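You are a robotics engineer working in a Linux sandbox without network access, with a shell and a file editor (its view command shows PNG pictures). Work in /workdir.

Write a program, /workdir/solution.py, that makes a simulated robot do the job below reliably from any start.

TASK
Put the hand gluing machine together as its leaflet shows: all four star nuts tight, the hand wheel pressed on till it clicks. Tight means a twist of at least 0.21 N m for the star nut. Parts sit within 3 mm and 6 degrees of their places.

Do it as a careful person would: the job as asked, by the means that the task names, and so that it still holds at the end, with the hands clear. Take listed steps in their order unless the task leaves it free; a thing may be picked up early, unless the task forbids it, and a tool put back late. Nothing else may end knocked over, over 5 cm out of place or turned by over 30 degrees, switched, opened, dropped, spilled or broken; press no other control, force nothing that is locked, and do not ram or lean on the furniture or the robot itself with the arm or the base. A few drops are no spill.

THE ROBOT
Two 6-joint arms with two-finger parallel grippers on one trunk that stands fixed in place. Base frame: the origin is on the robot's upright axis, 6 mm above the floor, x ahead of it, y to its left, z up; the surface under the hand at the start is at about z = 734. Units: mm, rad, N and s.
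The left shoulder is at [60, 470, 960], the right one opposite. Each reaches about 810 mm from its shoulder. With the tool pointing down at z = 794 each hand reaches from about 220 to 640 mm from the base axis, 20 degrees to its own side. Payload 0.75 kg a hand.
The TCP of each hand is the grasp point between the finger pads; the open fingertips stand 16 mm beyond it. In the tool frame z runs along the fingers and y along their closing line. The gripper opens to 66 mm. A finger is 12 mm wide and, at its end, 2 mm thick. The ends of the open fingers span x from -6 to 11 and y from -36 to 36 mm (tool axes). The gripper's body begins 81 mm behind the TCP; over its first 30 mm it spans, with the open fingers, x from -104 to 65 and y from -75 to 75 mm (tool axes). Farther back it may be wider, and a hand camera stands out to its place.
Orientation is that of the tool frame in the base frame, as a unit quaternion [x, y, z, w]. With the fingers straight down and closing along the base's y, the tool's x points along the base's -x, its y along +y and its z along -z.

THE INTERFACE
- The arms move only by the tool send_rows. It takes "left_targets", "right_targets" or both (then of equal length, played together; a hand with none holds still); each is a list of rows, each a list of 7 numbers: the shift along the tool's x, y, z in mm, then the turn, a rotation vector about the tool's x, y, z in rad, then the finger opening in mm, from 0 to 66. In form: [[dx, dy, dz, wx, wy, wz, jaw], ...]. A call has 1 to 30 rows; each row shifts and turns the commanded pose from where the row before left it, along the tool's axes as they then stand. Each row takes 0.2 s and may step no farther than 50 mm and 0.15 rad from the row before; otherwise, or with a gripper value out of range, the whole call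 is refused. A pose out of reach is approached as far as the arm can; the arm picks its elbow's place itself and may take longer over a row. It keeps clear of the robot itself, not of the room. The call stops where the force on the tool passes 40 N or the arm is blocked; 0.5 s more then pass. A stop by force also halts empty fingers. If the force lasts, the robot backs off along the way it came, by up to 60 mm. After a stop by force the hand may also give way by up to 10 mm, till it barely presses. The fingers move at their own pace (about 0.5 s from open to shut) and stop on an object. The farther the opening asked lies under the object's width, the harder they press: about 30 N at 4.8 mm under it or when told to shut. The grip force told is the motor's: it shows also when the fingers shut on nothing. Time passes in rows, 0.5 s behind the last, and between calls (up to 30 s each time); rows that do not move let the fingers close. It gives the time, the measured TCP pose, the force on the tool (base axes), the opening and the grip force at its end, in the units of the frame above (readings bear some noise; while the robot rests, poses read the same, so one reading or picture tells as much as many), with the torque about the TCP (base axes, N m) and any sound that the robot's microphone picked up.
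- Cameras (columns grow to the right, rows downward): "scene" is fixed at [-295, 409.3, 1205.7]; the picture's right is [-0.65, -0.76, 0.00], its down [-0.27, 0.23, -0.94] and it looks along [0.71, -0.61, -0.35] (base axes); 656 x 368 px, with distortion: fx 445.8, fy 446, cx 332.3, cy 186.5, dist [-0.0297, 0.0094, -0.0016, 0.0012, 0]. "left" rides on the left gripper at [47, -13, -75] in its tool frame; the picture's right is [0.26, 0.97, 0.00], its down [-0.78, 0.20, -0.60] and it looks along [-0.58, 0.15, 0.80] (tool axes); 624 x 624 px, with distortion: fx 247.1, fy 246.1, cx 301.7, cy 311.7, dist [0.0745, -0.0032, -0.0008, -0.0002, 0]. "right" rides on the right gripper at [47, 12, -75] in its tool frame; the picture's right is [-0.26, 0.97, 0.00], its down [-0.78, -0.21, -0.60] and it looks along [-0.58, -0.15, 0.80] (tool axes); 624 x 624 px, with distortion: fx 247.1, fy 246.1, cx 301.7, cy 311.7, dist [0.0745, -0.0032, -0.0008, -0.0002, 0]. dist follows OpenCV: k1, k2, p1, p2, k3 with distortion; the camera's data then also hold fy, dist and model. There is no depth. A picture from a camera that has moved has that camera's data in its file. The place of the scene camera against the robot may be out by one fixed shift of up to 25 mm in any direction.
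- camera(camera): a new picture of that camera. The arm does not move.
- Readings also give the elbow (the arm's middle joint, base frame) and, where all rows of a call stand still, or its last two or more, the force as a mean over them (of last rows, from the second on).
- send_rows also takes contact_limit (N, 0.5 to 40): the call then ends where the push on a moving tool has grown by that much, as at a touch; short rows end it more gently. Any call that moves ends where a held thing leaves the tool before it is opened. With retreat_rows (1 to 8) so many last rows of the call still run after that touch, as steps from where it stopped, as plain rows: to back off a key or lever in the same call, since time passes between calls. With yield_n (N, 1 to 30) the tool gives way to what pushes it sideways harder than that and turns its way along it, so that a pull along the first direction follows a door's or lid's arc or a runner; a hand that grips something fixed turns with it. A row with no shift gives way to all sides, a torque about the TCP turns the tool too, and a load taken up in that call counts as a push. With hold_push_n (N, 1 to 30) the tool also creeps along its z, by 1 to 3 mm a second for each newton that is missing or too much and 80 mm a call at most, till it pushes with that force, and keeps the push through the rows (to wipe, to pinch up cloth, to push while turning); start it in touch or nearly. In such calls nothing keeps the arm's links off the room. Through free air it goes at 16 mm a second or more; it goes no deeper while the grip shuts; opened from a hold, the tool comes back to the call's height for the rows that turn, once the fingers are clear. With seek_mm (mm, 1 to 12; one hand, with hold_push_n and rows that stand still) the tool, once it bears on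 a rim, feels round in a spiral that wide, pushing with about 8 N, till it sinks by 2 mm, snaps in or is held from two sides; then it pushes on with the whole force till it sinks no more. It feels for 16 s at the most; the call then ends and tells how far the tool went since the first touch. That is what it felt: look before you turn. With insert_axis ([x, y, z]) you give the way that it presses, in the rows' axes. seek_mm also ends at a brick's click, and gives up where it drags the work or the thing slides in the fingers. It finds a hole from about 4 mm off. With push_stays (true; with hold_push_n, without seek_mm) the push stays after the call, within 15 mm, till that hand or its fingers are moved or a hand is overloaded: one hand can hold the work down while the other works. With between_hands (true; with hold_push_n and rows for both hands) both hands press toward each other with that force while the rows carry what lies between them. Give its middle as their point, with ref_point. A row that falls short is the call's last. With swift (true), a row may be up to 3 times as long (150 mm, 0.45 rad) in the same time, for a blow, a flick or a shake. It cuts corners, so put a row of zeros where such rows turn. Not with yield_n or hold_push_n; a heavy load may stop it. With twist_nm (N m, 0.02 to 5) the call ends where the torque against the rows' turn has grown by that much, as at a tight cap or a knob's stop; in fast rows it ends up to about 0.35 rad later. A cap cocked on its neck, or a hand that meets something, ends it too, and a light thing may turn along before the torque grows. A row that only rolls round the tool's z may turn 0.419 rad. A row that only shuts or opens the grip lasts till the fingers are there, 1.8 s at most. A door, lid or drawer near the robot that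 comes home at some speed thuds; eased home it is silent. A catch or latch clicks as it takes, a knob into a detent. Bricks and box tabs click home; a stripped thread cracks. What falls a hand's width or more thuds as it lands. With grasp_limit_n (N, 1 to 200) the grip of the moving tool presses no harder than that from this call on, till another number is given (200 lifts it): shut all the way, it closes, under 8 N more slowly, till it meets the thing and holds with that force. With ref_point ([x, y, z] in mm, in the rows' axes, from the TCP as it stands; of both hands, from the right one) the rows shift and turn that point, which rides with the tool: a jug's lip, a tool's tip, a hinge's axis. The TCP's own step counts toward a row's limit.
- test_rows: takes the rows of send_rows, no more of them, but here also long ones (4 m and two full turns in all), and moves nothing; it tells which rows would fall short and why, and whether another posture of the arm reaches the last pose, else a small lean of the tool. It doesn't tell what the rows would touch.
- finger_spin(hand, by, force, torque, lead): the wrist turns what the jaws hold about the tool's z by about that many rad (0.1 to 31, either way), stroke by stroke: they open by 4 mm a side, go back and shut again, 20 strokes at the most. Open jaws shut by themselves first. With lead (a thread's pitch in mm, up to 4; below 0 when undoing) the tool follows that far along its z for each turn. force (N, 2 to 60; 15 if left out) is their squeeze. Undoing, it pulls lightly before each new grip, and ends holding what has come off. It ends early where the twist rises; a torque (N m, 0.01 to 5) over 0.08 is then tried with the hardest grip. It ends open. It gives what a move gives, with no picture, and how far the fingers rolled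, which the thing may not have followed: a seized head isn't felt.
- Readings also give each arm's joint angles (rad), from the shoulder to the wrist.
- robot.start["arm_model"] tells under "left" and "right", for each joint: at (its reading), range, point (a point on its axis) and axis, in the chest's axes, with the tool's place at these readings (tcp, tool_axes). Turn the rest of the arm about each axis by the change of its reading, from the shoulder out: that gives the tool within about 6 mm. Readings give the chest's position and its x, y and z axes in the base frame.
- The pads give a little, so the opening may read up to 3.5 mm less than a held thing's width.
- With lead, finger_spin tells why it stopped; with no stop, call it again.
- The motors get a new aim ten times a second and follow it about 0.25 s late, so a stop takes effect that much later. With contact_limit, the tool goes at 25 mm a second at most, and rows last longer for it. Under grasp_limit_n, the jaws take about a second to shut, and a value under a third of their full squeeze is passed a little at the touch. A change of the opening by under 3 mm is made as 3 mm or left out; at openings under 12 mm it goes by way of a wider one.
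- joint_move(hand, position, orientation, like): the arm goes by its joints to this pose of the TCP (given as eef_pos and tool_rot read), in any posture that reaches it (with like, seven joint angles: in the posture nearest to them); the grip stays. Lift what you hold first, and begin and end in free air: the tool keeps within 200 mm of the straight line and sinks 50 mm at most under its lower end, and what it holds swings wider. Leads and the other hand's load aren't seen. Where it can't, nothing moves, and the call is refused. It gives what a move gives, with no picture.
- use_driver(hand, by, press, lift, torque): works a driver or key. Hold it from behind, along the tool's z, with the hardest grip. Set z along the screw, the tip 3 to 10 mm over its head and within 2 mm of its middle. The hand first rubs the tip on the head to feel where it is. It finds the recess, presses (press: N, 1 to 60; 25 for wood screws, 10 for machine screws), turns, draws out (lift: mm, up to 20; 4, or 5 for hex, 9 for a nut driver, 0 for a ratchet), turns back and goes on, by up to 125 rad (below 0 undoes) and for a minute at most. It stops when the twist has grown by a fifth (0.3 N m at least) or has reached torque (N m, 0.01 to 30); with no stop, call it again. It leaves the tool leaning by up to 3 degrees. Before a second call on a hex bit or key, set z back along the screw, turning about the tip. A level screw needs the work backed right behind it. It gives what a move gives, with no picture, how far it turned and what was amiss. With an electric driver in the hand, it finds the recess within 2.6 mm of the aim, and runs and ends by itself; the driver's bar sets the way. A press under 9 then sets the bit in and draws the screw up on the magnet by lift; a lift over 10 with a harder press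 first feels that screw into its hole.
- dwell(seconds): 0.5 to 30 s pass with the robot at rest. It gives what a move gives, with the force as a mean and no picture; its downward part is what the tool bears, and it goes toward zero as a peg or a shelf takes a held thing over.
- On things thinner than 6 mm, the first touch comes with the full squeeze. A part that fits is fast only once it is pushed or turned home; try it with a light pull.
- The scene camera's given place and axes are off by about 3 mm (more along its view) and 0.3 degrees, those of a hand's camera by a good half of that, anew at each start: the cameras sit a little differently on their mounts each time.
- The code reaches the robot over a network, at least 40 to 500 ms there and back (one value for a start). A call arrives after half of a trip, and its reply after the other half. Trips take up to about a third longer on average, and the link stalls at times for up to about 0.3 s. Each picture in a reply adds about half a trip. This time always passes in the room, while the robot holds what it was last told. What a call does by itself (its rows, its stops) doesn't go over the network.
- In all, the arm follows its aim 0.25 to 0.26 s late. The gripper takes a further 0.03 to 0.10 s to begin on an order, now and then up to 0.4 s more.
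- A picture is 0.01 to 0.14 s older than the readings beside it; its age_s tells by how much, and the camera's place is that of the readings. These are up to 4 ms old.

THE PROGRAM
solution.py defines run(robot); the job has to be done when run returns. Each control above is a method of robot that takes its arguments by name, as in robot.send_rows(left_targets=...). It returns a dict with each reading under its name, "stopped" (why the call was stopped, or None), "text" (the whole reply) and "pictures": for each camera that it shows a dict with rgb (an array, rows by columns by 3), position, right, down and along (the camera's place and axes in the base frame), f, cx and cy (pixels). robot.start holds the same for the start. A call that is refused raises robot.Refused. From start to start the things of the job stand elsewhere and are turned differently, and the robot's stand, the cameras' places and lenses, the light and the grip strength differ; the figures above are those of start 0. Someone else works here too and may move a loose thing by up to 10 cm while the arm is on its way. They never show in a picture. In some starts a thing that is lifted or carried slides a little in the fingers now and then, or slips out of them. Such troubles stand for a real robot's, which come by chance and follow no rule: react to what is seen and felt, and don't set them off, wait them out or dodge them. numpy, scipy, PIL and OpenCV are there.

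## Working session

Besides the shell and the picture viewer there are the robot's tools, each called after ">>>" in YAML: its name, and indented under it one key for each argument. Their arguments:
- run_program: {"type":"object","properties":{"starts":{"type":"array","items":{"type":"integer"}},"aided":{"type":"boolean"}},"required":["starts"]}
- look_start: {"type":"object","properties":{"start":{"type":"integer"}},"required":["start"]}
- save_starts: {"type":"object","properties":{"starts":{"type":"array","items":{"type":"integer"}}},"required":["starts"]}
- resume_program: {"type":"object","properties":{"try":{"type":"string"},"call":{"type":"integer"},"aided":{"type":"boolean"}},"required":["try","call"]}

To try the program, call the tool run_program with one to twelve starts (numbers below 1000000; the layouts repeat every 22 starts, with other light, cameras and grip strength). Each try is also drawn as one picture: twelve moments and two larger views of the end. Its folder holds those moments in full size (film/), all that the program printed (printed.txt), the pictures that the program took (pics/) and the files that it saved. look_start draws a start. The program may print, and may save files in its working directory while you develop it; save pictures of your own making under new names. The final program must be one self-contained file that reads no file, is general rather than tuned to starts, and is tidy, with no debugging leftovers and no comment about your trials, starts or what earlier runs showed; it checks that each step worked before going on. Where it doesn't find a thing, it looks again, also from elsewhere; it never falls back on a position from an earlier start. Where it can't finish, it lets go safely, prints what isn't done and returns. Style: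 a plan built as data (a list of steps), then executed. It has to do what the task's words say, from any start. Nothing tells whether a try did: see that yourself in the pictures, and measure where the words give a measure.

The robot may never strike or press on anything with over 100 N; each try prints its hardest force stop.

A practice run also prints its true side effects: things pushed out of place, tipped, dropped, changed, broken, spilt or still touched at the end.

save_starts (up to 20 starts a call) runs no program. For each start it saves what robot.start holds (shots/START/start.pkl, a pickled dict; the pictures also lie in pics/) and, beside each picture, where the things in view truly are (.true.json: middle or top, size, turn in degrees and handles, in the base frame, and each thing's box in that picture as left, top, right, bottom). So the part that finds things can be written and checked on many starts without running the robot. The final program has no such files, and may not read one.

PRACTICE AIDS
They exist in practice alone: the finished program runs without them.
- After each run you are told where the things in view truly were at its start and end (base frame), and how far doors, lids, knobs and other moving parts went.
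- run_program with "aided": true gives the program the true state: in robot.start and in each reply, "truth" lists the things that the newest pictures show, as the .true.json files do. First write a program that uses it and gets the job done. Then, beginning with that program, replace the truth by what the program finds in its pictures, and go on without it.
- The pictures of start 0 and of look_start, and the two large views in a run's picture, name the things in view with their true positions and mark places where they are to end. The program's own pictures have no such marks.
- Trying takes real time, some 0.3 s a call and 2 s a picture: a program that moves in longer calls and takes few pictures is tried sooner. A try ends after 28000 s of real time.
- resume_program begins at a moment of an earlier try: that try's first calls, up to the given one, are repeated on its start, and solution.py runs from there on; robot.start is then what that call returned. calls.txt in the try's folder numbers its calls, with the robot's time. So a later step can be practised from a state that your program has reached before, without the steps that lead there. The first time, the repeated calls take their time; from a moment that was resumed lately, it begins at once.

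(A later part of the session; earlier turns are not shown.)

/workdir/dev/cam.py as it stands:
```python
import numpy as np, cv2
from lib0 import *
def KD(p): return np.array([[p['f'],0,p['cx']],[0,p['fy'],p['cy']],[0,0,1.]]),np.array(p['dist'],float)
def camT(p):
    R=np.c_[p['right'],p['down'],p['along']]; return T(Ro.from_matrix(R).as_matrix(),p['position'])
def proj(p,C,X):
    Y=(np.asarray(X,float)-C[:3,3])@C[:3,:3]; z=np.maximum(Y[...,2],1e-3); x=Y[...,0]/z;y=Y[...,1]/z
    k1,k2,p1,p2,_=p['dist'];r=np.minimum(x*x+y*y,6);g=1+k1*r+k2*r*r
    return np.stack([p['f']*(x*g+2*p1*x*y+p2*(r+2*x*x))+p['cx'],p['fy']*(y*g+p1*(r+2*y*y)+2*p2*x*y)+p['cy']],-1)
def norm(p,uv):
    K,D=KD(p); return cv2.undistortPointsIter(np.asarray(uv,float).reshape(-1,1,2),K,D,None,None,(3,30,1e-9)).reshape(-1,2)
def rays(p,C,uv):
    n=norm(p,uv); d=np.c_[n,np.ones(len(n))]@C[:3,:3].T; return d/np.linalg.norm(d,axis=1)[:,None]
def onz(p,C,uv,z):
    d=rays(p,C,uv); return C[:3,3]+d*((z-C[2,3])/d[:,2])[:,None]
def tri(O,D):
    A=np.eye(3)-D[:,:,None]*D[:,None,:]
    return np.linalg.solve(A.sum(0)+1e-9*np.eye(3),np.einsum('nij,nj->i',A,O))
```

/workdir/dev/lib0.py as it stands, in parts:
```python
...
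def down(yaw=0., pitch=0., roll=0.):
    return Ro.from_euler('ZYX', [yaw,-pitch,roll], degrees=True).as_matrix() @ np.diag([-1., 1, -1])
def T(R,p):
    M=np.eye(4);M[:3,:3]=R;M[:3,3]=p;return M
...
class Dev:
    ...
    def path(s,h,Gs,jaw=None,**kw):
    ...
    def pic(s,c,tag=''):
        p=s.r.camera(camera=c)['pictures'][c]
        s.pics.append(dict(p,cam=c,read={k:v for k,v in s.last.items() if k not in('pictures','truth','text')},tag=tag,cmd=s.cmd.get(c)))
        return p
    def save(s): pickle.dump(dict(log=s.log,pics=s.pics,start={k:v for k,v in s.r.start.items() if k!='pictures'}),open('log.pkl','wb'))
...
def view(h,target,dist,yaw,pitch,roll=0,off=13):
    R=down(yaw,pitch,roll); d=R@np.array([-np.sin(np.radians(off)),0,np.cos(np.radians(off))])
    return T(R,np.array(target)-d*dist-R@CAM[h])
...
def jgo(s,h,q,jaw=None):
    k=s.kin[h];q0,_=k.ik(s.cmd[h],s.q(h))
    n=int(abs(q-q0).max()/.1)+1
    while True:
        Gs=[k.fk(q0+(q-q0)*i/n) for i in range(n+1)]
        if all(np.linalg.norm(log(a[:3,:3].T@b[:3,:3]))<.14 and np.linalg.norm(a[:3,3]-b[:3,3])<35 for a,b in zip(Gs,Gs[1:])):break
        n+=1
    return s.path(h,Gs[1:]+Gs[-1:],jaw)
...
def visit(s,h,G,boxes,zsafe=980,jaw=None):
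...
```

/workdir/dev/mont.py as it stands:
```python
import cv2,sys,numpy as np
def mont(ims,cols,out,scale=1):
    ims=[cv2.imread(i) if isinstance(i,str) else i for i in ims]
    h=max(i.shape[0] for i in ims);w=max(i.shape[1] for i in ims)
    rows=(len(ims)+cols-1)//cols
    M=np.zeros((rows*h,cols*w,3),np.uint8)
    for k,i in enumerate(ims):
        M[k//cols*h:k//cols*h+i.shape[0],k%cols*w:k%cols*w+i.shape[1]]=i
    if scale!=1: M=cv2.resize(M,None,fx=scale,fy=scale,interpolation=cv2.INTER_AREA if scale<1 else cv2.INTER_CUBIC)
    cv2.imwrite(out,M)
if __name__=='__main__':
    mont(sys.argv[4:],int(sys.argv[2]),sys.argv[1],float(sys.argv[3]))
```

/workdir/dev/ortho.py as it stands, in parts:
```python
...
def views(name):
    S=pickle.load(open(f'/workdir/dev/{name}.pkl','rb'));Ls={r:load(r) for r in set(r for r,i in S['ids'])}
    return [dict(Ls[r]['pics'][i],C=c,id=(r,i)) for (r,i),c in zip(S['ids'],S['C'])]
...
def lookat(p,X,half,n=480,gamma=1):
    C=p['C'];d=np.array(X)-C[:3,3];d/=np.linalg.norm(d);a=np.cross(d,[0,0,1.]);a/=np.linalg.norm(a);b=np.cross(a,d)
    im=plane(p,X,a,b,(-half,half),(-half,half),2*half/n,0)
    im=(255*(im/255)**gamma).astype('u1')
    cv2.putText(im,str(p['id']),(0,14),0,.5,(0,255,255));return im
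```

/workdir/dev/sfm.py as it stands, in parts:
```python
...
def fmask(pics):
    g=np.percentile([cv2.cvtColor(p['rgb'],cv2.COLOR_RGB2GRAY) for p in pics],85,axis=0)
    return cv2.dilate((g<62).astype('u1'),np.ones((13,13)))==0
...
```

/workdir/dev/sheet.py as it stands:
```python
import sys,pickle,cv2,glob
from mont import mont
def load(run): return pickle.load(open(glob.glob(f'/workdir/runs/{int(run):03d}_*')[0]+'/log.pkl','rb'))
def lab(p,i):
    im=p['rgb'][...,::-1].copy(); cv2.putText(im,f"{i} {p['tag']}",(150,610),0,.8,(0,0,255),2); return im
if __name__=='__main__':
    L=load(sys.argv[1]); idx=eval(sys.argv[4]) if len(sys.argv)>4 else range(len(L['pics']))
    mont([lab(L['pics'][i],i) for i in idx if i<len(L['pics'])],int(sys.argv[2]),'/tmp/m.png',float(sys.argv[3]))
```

View /tmp/m.png

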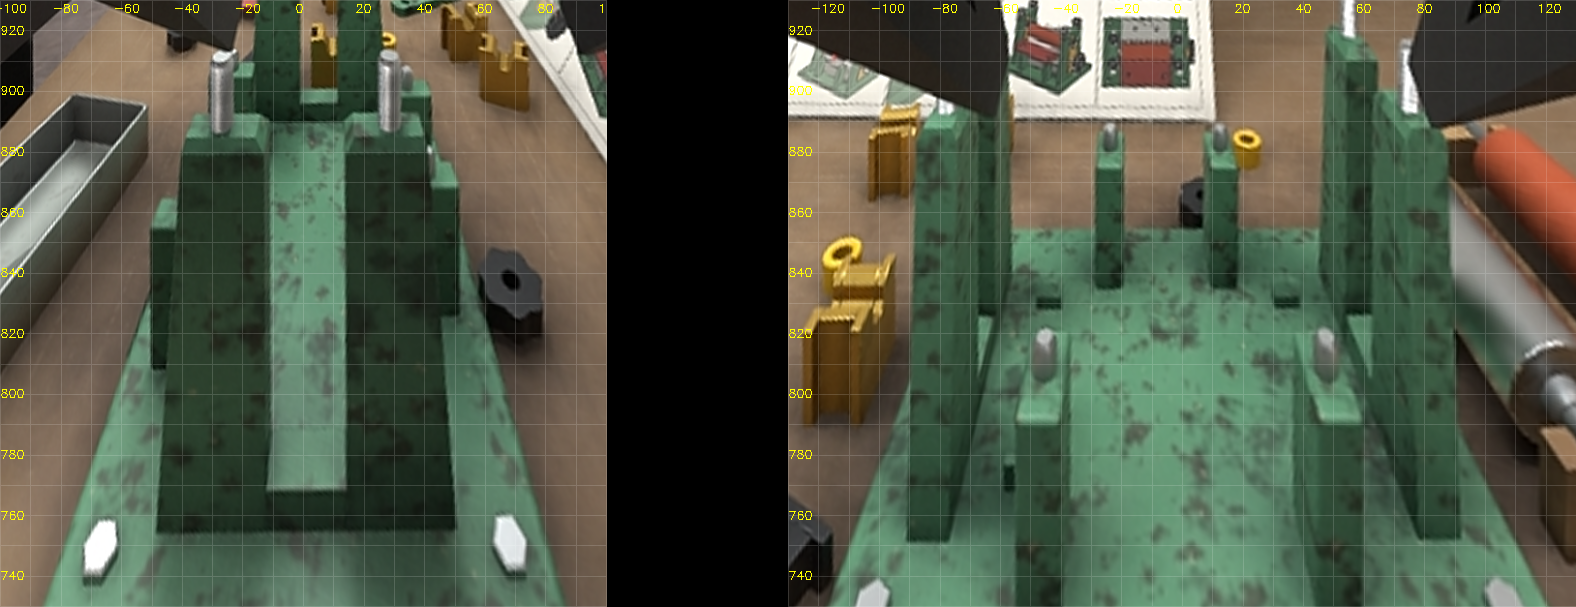

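```bash
cd /workdir; cat > solution.py <<'E'
import sys; sys.path.insert(0,'/workdir/dev')
from lib0 import *
def run(robot):
    d=Dev(robot);h='right'
    boxes=[([0,-900,0],[900,900,765]),([385,-350,0],[480,-330,905]),([385,-177,0],[480,-157,905]),([355,-320,0],[510,-190,820]),([-200,-600,0],[170,600,860])]
    boxes+=[([612+(z-738)*.577,-305,0],[900,110,z]) for z in range(760,1021,20)]
    d.jgo('left',np.array([0.2,0,1.4,0,1.6,0.2]))
    for z in (790,870,950):
        for y in (-265,-185,-105,-25):
            for yaw,pitch,dist in [(20,50,135),(20,65,135),(30,70,150),(35,75,180),(35,75,220)]:
                if d.visit(h,view(h,[615+(z-738)*.577,y,z],dist,yaw,pitch,off=22),boxes): d.pic(h,f'leaf {y} {z}');break
    def around(h,name,X,dists=(140,165,195),dirs=None):
        for yaw,pitch in dirs or [(0,-13),(0,30),(60,35),(120,20),(180,5),(-120,20),(-60,35)]:
            for dist in dists:
                if d.visit(h,view(h,X,dist,yaw,pitch,off=18),boxes): d.pic(h,f'{name} {yaw} {pitch}');break
    around(h,'block',[444,-5,758]);around(h,'block2',[565,-110,758]);around(h,'pad',[373,-118,752]);around(h,'plate',[303,-3,755])
    around(h,'trough',[271,-253,756]);around(h,'wheel',[325,-450,765],dirs=[(0,-13),(0,25),(30,40),(60,45),(90,50),(120,40),(180,20),(-120,40),(-90,50),(-60,45),(-30,30)])
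    around(h,'comb',[505,-591,755]);around(h,'rollA',[400,-425,765]);around(h,'rollB',[565,-435,765])
    around(h,'topR',[430,-340,880]);around(h,'topL',[430,-168,880]);around(h,'base',[430,-256,780],dists=(170,200,240))
    d.visit(h,T(down(),[400,-400,1000]),boxes);d.jgo(h,np.array([0.0,0,1.4,0,1.6,0.]))
    h='left'
    around(h,'block',[444,-5,758]);around(h,'pad',[358,95,752]);around(h,'plate',[303,-3,755]);around(h,'bar',[548,123,743])
    around(h,'all',[450,0,750],dists=(300,))
    print(len(d.pics),[(i,p['tag']) for i,p in enumerate(d.pics)])
    d.save()
E
```

```text
(no output)
```

>>> run_program:
  starts: [2]

```text
start 2: the program ran to its end; ended at 384 s after 179 calls; force stops 0; side effects: none; picture: runs/007_start2/film.png
truly, at the start (base frame, mm): small glue trough middle [271.0, -253.0, 756.0], turned -100.0 degrees; steel glue roller middle [486.0, -395.0, 765.0], turned 94.0 degrees; rubber top roller middle [478.0, -467.0, 765.0], turned 94.0 degrees; bearing block middle [437.0, -115.0, 758.0], turned -88.0 degrees; bearing block middle [574.0, -135.0, 758.0], turned -112.0 degrees; pressure pad middle [358.0, 95.0, 752.0], turned 119.0 degrees; rubber spring middle [485.0, -86.0, 746.0], turned 158.0 degrees; bridge bar middle [541.0, 2.0, 743.0], turned 117.0 degrees; bearing block middle [557.0, -83.0, 758.0], turned -81.0 degrees; bearing block middle [444.0, -5.0, 758.0], turned -75.0 degrees; pressure pad middle [373.0, -118.0, 752.0], turned 156.0 degrees; rubber spring middle [578.0, -313.0, 746.0], turned -14.0 degrees; bridge bar middle [548.0, 123.0, 743.0], turned 134.0 degrees; feed plate middle [303.0, -3.0, 759.0], turned -1.0 degrees; stripper comb middle [505.0, -591.0, 759.0], turned -6.0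 degrees; star nut middle [523.0, -277.0, 747.0], turned 55.0 degrees
truly, at the end (base frame, mm): small glue trough middle [271.0, -253.0, 756.0], turned -100.0 degrees; steel glue roller middle [487.0, -393.0, 765.0], turned -86.0 degrees; rubber top roller middle [478.0, -467.0, 765.0], turned 94.0 degrees; bearing block middle [437.0, -115.0, 758.0], turned -88.0 degrees; bearing block middle [574.0, -135.0, 758.0], turned -112.0 degrees; pressure pad middle [358.0, 95.0, 752.0], turned 119.0 degrees; rubber spring middle [485.0, -86.0, 746.0], turned 158.0 degrees; bridge bar middle [541.0, 2.0, 743.0], turned 117.0 degrees; bearing block middle [557.0, -83.0, 758.0], turned -81.0 degrees; bearing block middle [444.0, -10.0, 758.0], turned -57.0 degrees; pressure pad middle [373.0, -118.0, 752.0], turned 156.0 degrees; rubber spring middle [578.0, -313.0, 746.0], turned -14.0 degrees; bridge bar middle [548.0, 123.0, 743.0], turned 134.0 degrees; feed plate middle [303.0, -3.0, 759.0], turned -1.0 degrees; stripper comb middle [505.0, -591.0, 759.0], turned -6.0 degrees; star nut middle [523.0, -277.0, 747.0], turned 55.0 degrees
62 [(0, 'start'), (1, 'start'), (2, 'start'), (3, 'block 0 30'), (4, 'block 120 20'), (5, 'pad 0 30'), (6, 'pad -60 35'), (7, 'plate 0 -13'), (8, 'plate 120 20'), (9, 'plate 180 5'), (10, 'trough 0 -13'), (11, 'trough 180 5'), (12, 'wheel 0 -13'), (13, 'wheel 0 25'), (14, 'wheel 60 45'), (15, 'wheel 90 50'), (16, 'wheel 120 40'), (17, 'comb 0 -13'), (18, 'comb 0 30'), (19, 'comb 60 35'), (20, 'comb 120 20'), (21, 'comb 180 5'), (22, 'comb -120 20'), (23, 'comb -60 35'), (24, 'rollA 60 35'), (25, 'rollA 120 20'), (26, 'rollB 0 -13'), (27, 'rollB 60 35'), (28, 'rollB 120 20'), (29, 'rollB -120 20'), (30, 'topR 0 -13'), (31, 'topR 0 30'),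 (32, 'topR 60 35'), (33, 'topR 120 20'), (34, 'topR 180 5'), (35, 'topR -120 20'), (36, 'topR -60 35'), (37, 'topL 0 -13'), (38, 'topL 0 30'), (39, 'topL 60 35'), (40, 'topL 120 20'), (41, 'topL 180 5'), (42, 'topL -120 20'), (43, 'topL -60 35'), (44, 'base 0 -13'), (45, 'base 0 30'), (46, 'base 180 5'), (47, 'block 0 30'), (48, 'block -120 20'), (49, 'block -60 35'), (50, 'pad 0 -13'), (51, 'pad 0 30'), (52, 'pad 60 35'), (53, 'pad 180 5'), (54, 'pad -120 20'), (55, 'plate 0 -13'), (56, 'plate 180 5'), (57, 'plate -120 20'), (58, 'bar 0 30'), (59, 'bar -60 35'), (60, 'all 0 30'), (61, 'all -60 35')]
```

```bash
cd /workdir/dev; time python3 sfm.py s2 750 6 7; python3 kfit.py s2 left | head -8; python3 kfit.py s2 right | head -8; python3 - <<'E'
from ortho import *
V={p['id']:p for p in views('s2')}
ims=[lookat(V[7,i],[450,-10,760],45,gamma=.8) for i in (3,4,47,48)]+[lookat(V[7,i],[364,91,754],36,gamma=.55) for i in (50,51,52,54)]+[lookat(V[7,i],[330,-452,765],70,gamma=.6) for i in (12,13,15,16)]
mont(ims,4,'/tmp/m.png')
E
```

```text
obs 41911 med 0.22486674328364398 inl 0.8838252487413806 percam [928 763 776 920 765 693 896 661 457 935 499 802 827 854 580 771 614 547 639 501 295 666 616 709 790 669 186 288 273  49 152  70 327 355 168 547 538 486 484 134 519  54 212 123  17 476   0  25 169
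  48   7   0   8  17  20  21   0  13  11  57  58   0  22  15   0 626 605 470 373 494 446 242 775 777 669 630 611 314 375 823 913 553 463  28 154 198 356  69  30 106 352  32  60 212 209 584 371]
[[0.2564, -0.7758, -0.5765, 47.9505], [0.9666, 0.2061, 0.1526, -13.3456], [0.0004, -0.5963, 0.8027, -75.8814], [0.0, 0.0, 0.0, 1.0]] [0.27 0.3  0.24]
0 rms [0.08 0.16 0.14 0.11 0.12 0.08] sim [ 9.07  8.57 -1.92] [ 1.29 -7.4   9.85 14.99] 
 off [  0.     2.62   6.49 -37.33 -10.55  32.31] cam [-3.84  1.45  1.1 ] [ 1.19  1.45 -0.14] 
 compl [0. 0. 0. 0. 0. 0.] lash [0. 0. 0. 0. 0. 0.]
1 rms [0.09 0.17 0.12 0.12 0.07 0.07] sim [ 9.34  8.26 -0.06] [ 0.01 -8.43  9.9  15.2 ] 
 off [  0.    -1.09   7.53 -37.48  -9.59  32.42] cam [-3.72  1.46  0.91] [ 1.31  2.16 -0.14] 
 compl [  0.     0.19  -0.44  -3.23  -1.78 152.41] lash [0. 0. 0. 0. 0. 0.]
2 rms [0.07 0.16 0.13 0.12 0.09 0.07] sim [ 9.3   8.29 -0.93] [ 0.61 -8.04  9.84 15.21] 
[[-0.2561, -0.7759, -0.5765, 46.1322], [0.9666, -0.2055, -0.1528, 12.897], [0.0001, -0.5964, 0.8027, -74.5817], [0.0, 0.0, 0.0, 1.0]] [0.34 0.28 0.36]
0 rms [0.23 0.19 0.22 0.12 0.12 0.11] sim [-1.33 -7.94  2.14] [  3.79  -9.18 -18.11  -0.45] 
 off [ -0.01  -0.98  -6.55 -21.03 -12.3   35.07] cam [ 1.38 -0.46 -3.13] [-3.86 -1.37  0.16] 
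 compl [0. 0. 0. 0. 0. 0.] lash [0. 0. 0. 0. 0. 0.]
1 rms [0.23 0.19 0.21 0.12 0.12 0.11] sim [-1.31 -7.93  2.2 ] [  3.8   -9.21 -18.09  -0.38] 
 off [ -0.    -0.89  -5.27 -21.04 -12.22  35.07] cam [ 1.4  -0.45 -3.17] [-3.87 -1.31  0.16] 
 compl [  0.    -0.01  -0.43  -0.15  -0.21 -36.72] lash [0. 0. 0. 0. 0. 0.]
2 rms [0.23 0.19 0.22 0.12 0.13 0.11] sim [-1.35 -7.95  2.1 ] [  3.77  -9.12 -18.1   -0.44] 
real	1m22.644s
user	2m18.720s
sys	0m5.579s
```

View /tmp/m.png

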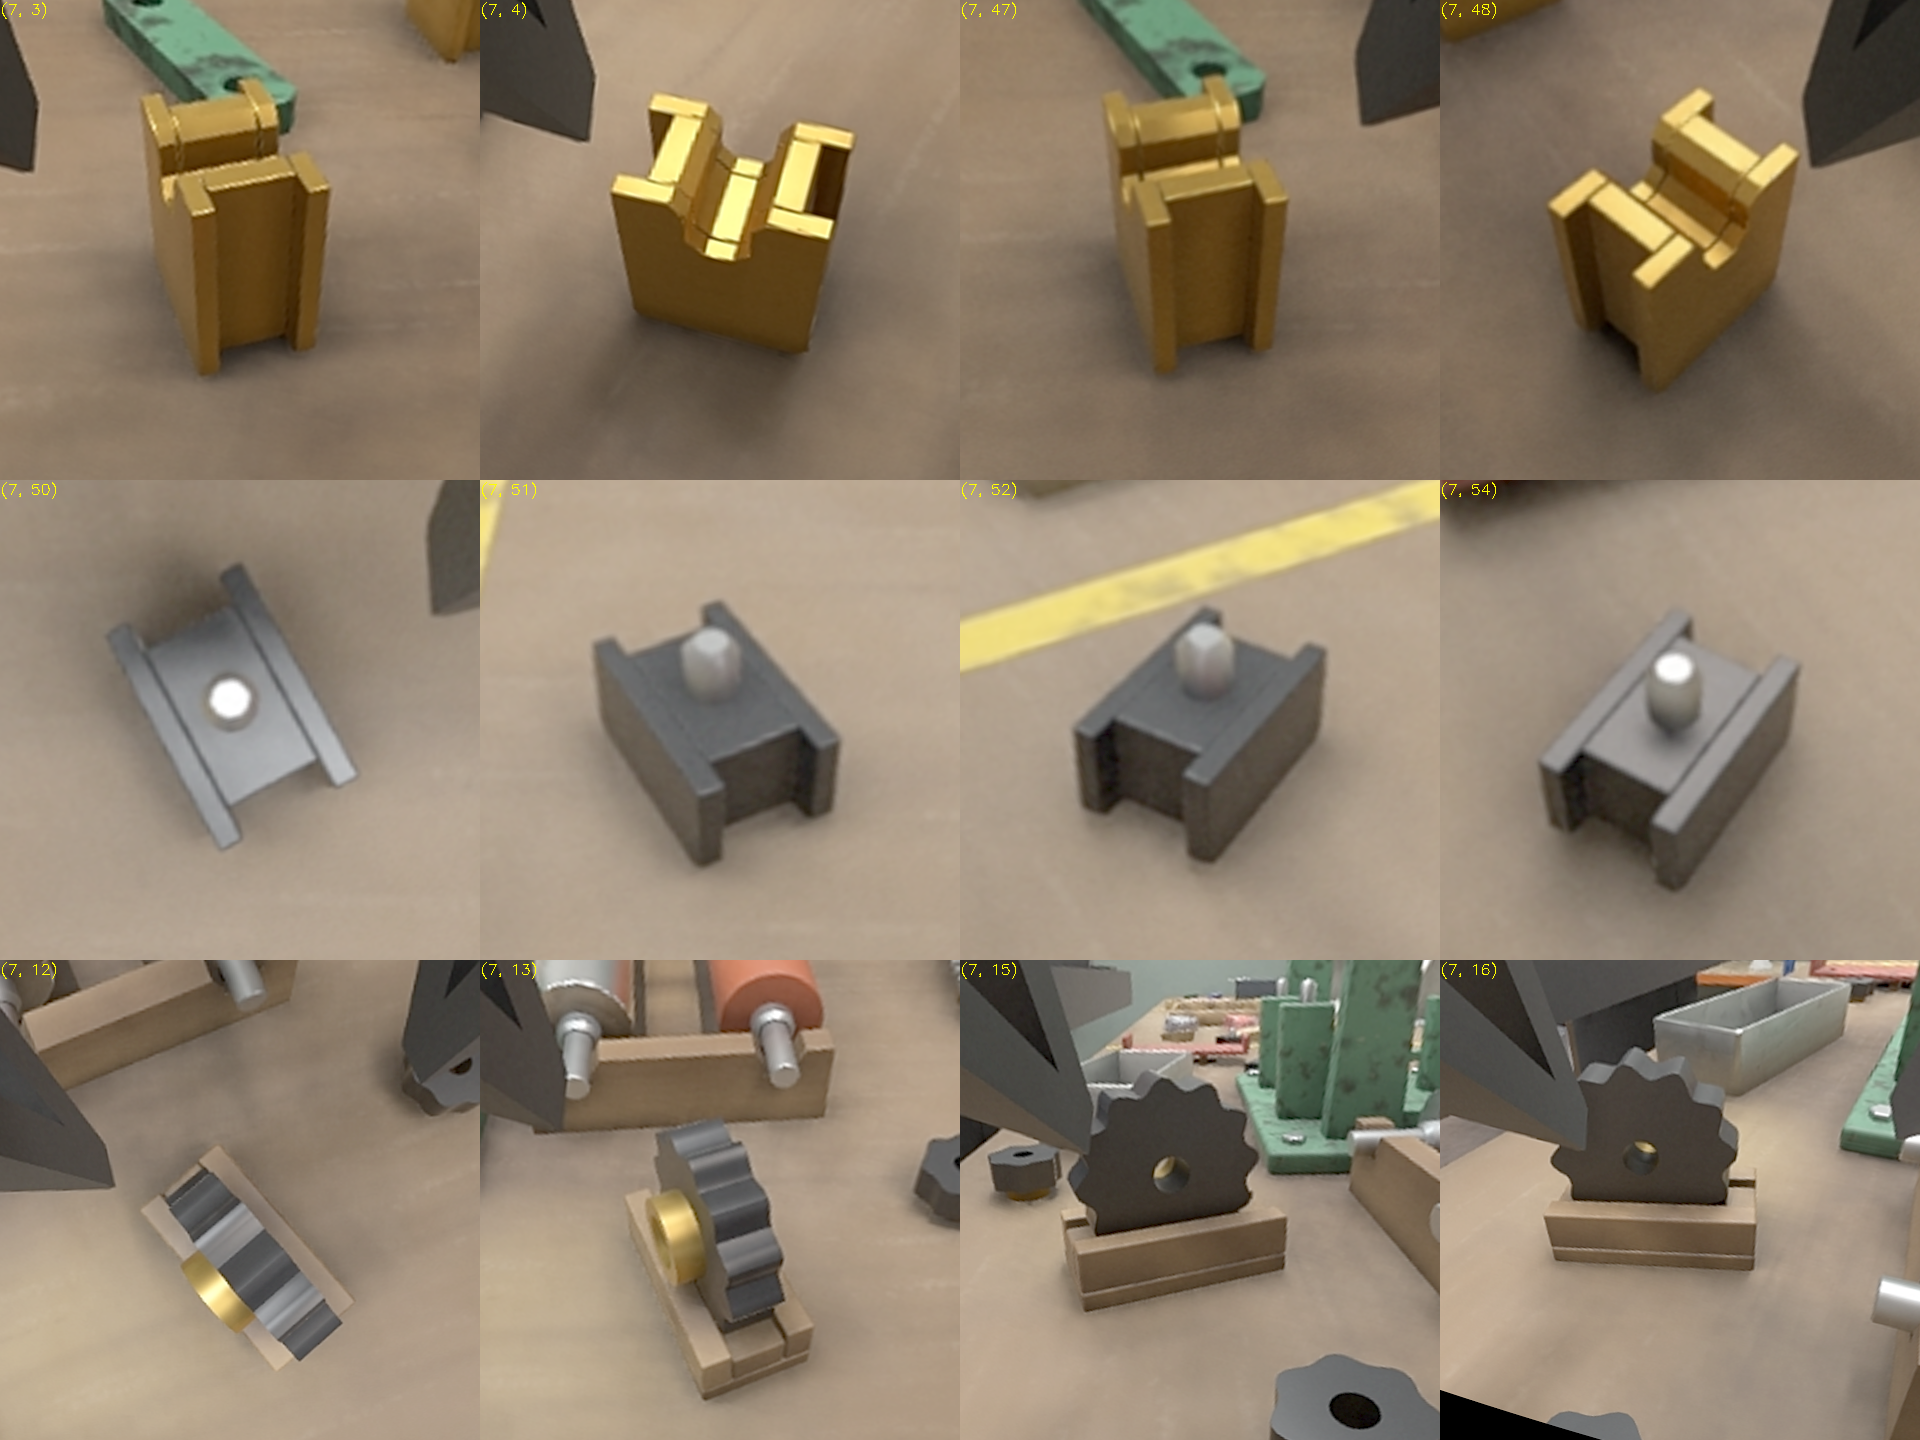

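```bash
cd /workdir/dev; python3 - <<'E'
from ortho import *
V={p['id']:p for p in views('s2')}
ims=[lookat(V[7,i],[505,-595,755],80,gamma=.7) for i in (17,19,22)]+[lookat(V[7,i],[308,-5,754],80,gamma=.7) for i in (8,57)]+[lookat(V[7,i],[275,-255,765],90,gamma=.8) for i in (10,)]+[lookat(V[7,24],[400,-430,765],70),lookat(V[7,27],[570,-440,765],70),lookat(V[7,26],[570,-440,765],70)]+[lookat(V[7,i],[433,-340,880],55,gamma=.6) for i in (31,32)]+[lookat(V[7,45],[433,-256,780],100,gamma=.8)]
mont(ims,4,'/tmp/m.png')
E
```

```text
(no output)
```

View /tmp/m.png

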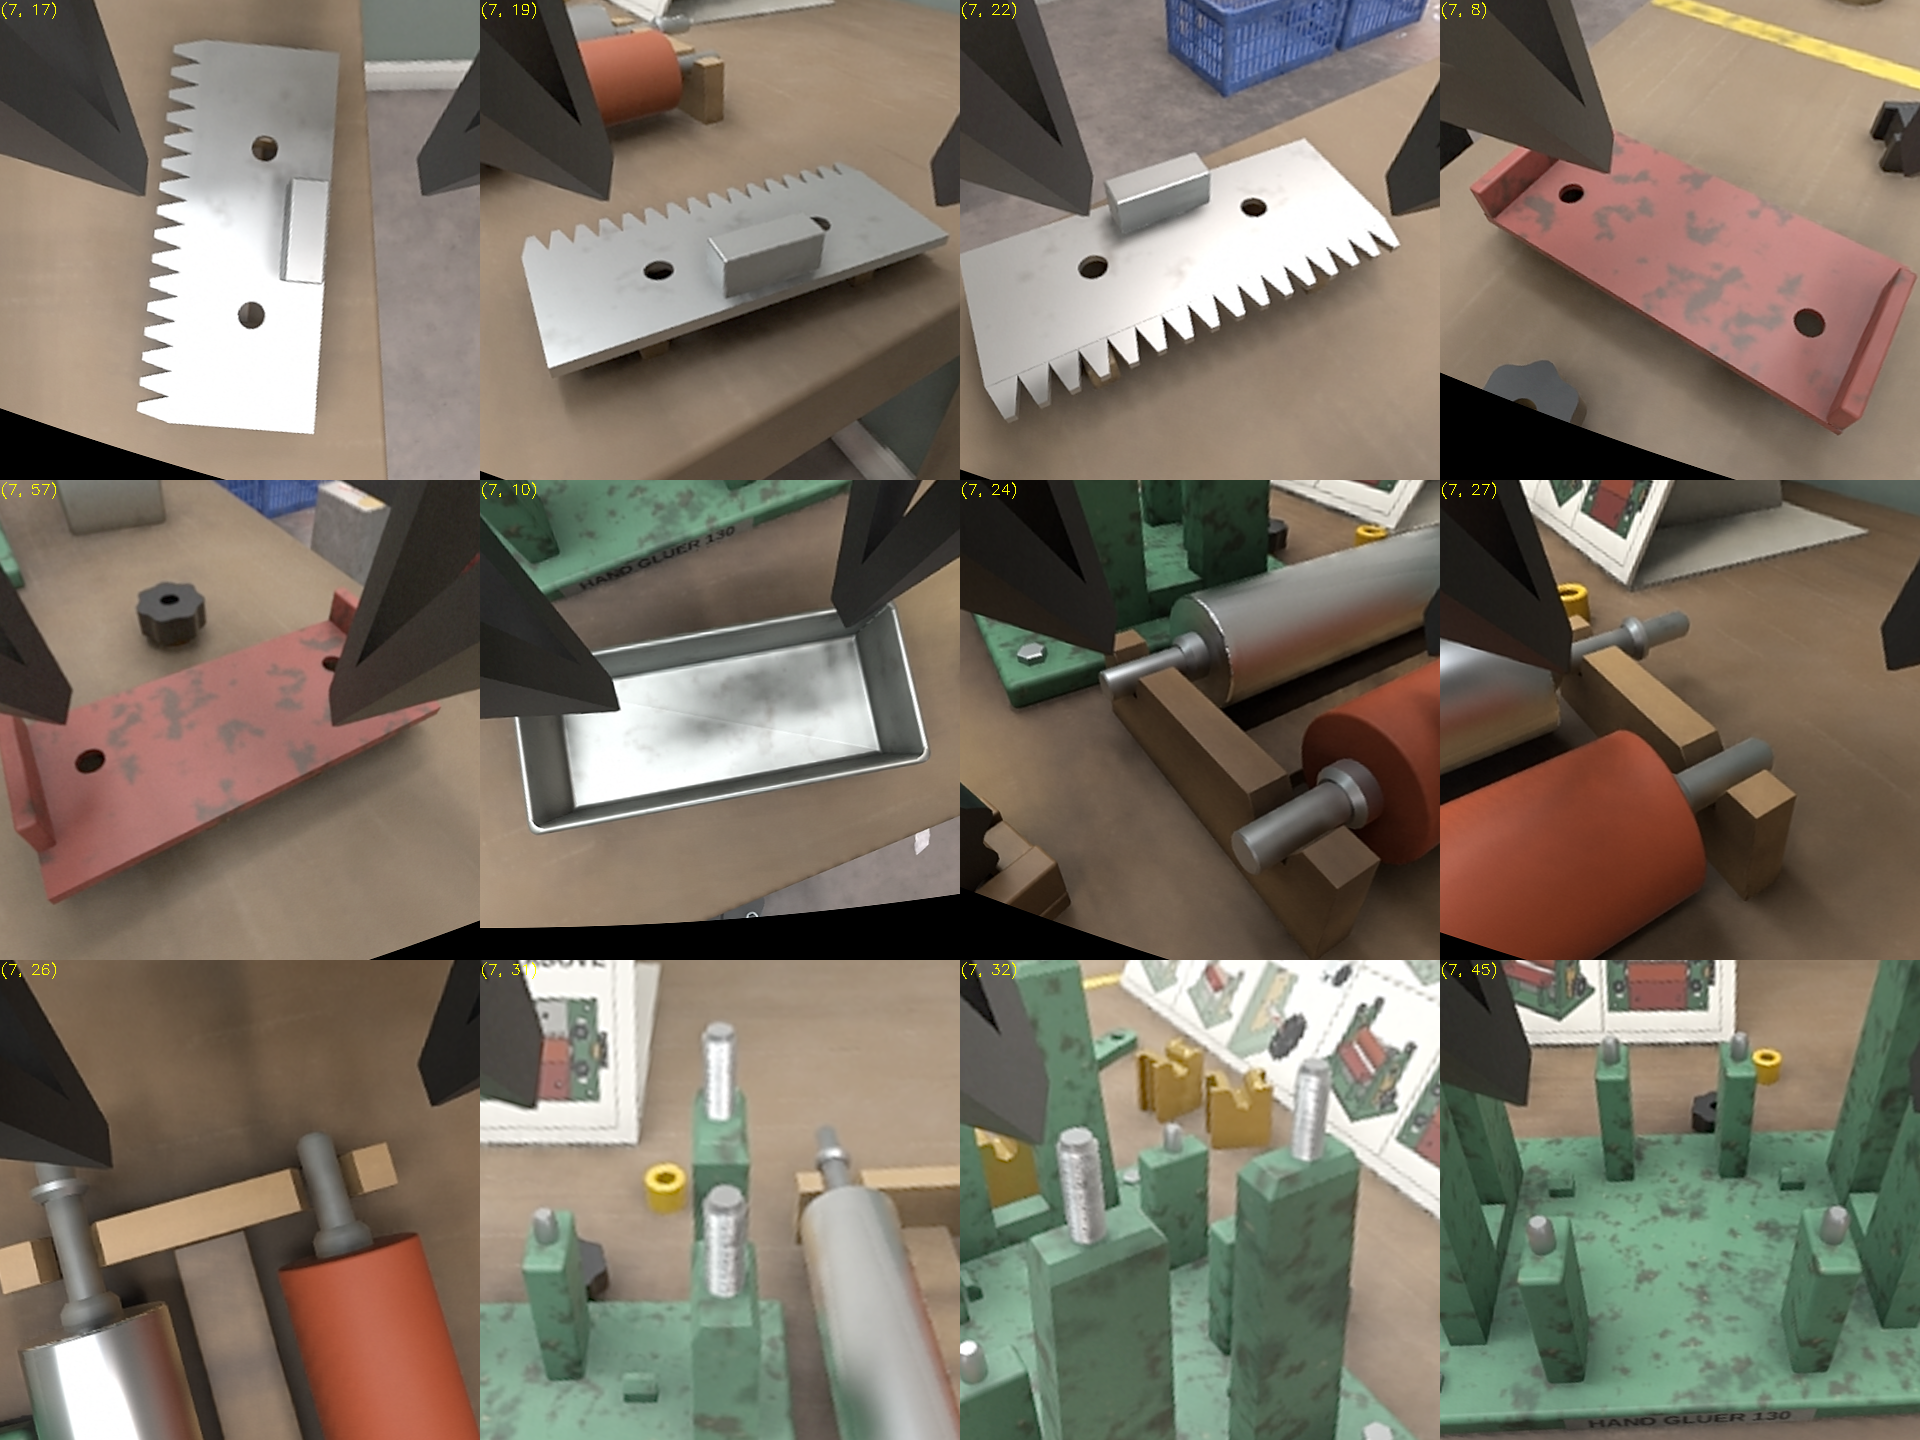

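```bash
cd /workdir/dev; python3 - <<'E'
from ortho import *
V=views('s2');S=pickle.load(open('s2.pkl','rb'))
n=np.bincount(S['pi'],S['e']<.7);X=S['X'][n>=6]
nn=np.array([.8665,-.0146,-.4989]);o=np.array([668,-164,823.3])
for t in (5,2,1,.7):
    P=X[abs((X-o)@nn)<t];o=P.mean(0);nn=np.linalg.svd(P-o,full_matrices=False)[2][2];nn*=np.sign(nn[0])
print(o,nn.round(4).tolist());a=np.cross(nn,[0,0,1]);a/=np.linalg.norm(a);b=np.cross(a,nn)
s=.225;A,B=np.meshgrid(np.arange(-285,150,s),np.arange(190,-100,-s));W=o+A[...,None]*a+B[...,None]*b
M={c:fmask([p for p in V if p['cam']==c][:40]) for c in('left','right')}
cnt=np.bincount(S['ci'],S['e']<1.5);acc=0;ws=0
for p,c in zip(V,cnt):
    if c<150: continue
    m=proj(p,p['C'],W).astype('f4');m[((W-p['C'][:3,3])@p['C'][:3,2])<40]=-9
    gy,gx=np.gradient(m,axis=(0,1));sc=np.minimum(np.linalg.norm(gx,axis=2),np.linalg.norm(gy,axis=2))
    w=(np.minimum(sc,1)*3)**14*cv2.remap(cv2.erode(M[p['cam']].astype('u1'),np.ones((5,5)),borderValue=0),m,None,0)
    acc=acc+w[...,None]*cv2.remap(p['rgb'][...,::-1],m,None,cv2.INTER_CUBIC);ws=ws+w
im=acc/(ws[...,None]+1e-20);im=im+1.*(im-cv2.GaussianBlur(im,(0,0),3))
cv2.imwrite('/workdir/dev/leaflet.png',im.clip(0,255).astype('u1'))
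E
```

```text
[ 677.34 -141.93  838.67] [0.8679, -0.0145, -0.4965]
```

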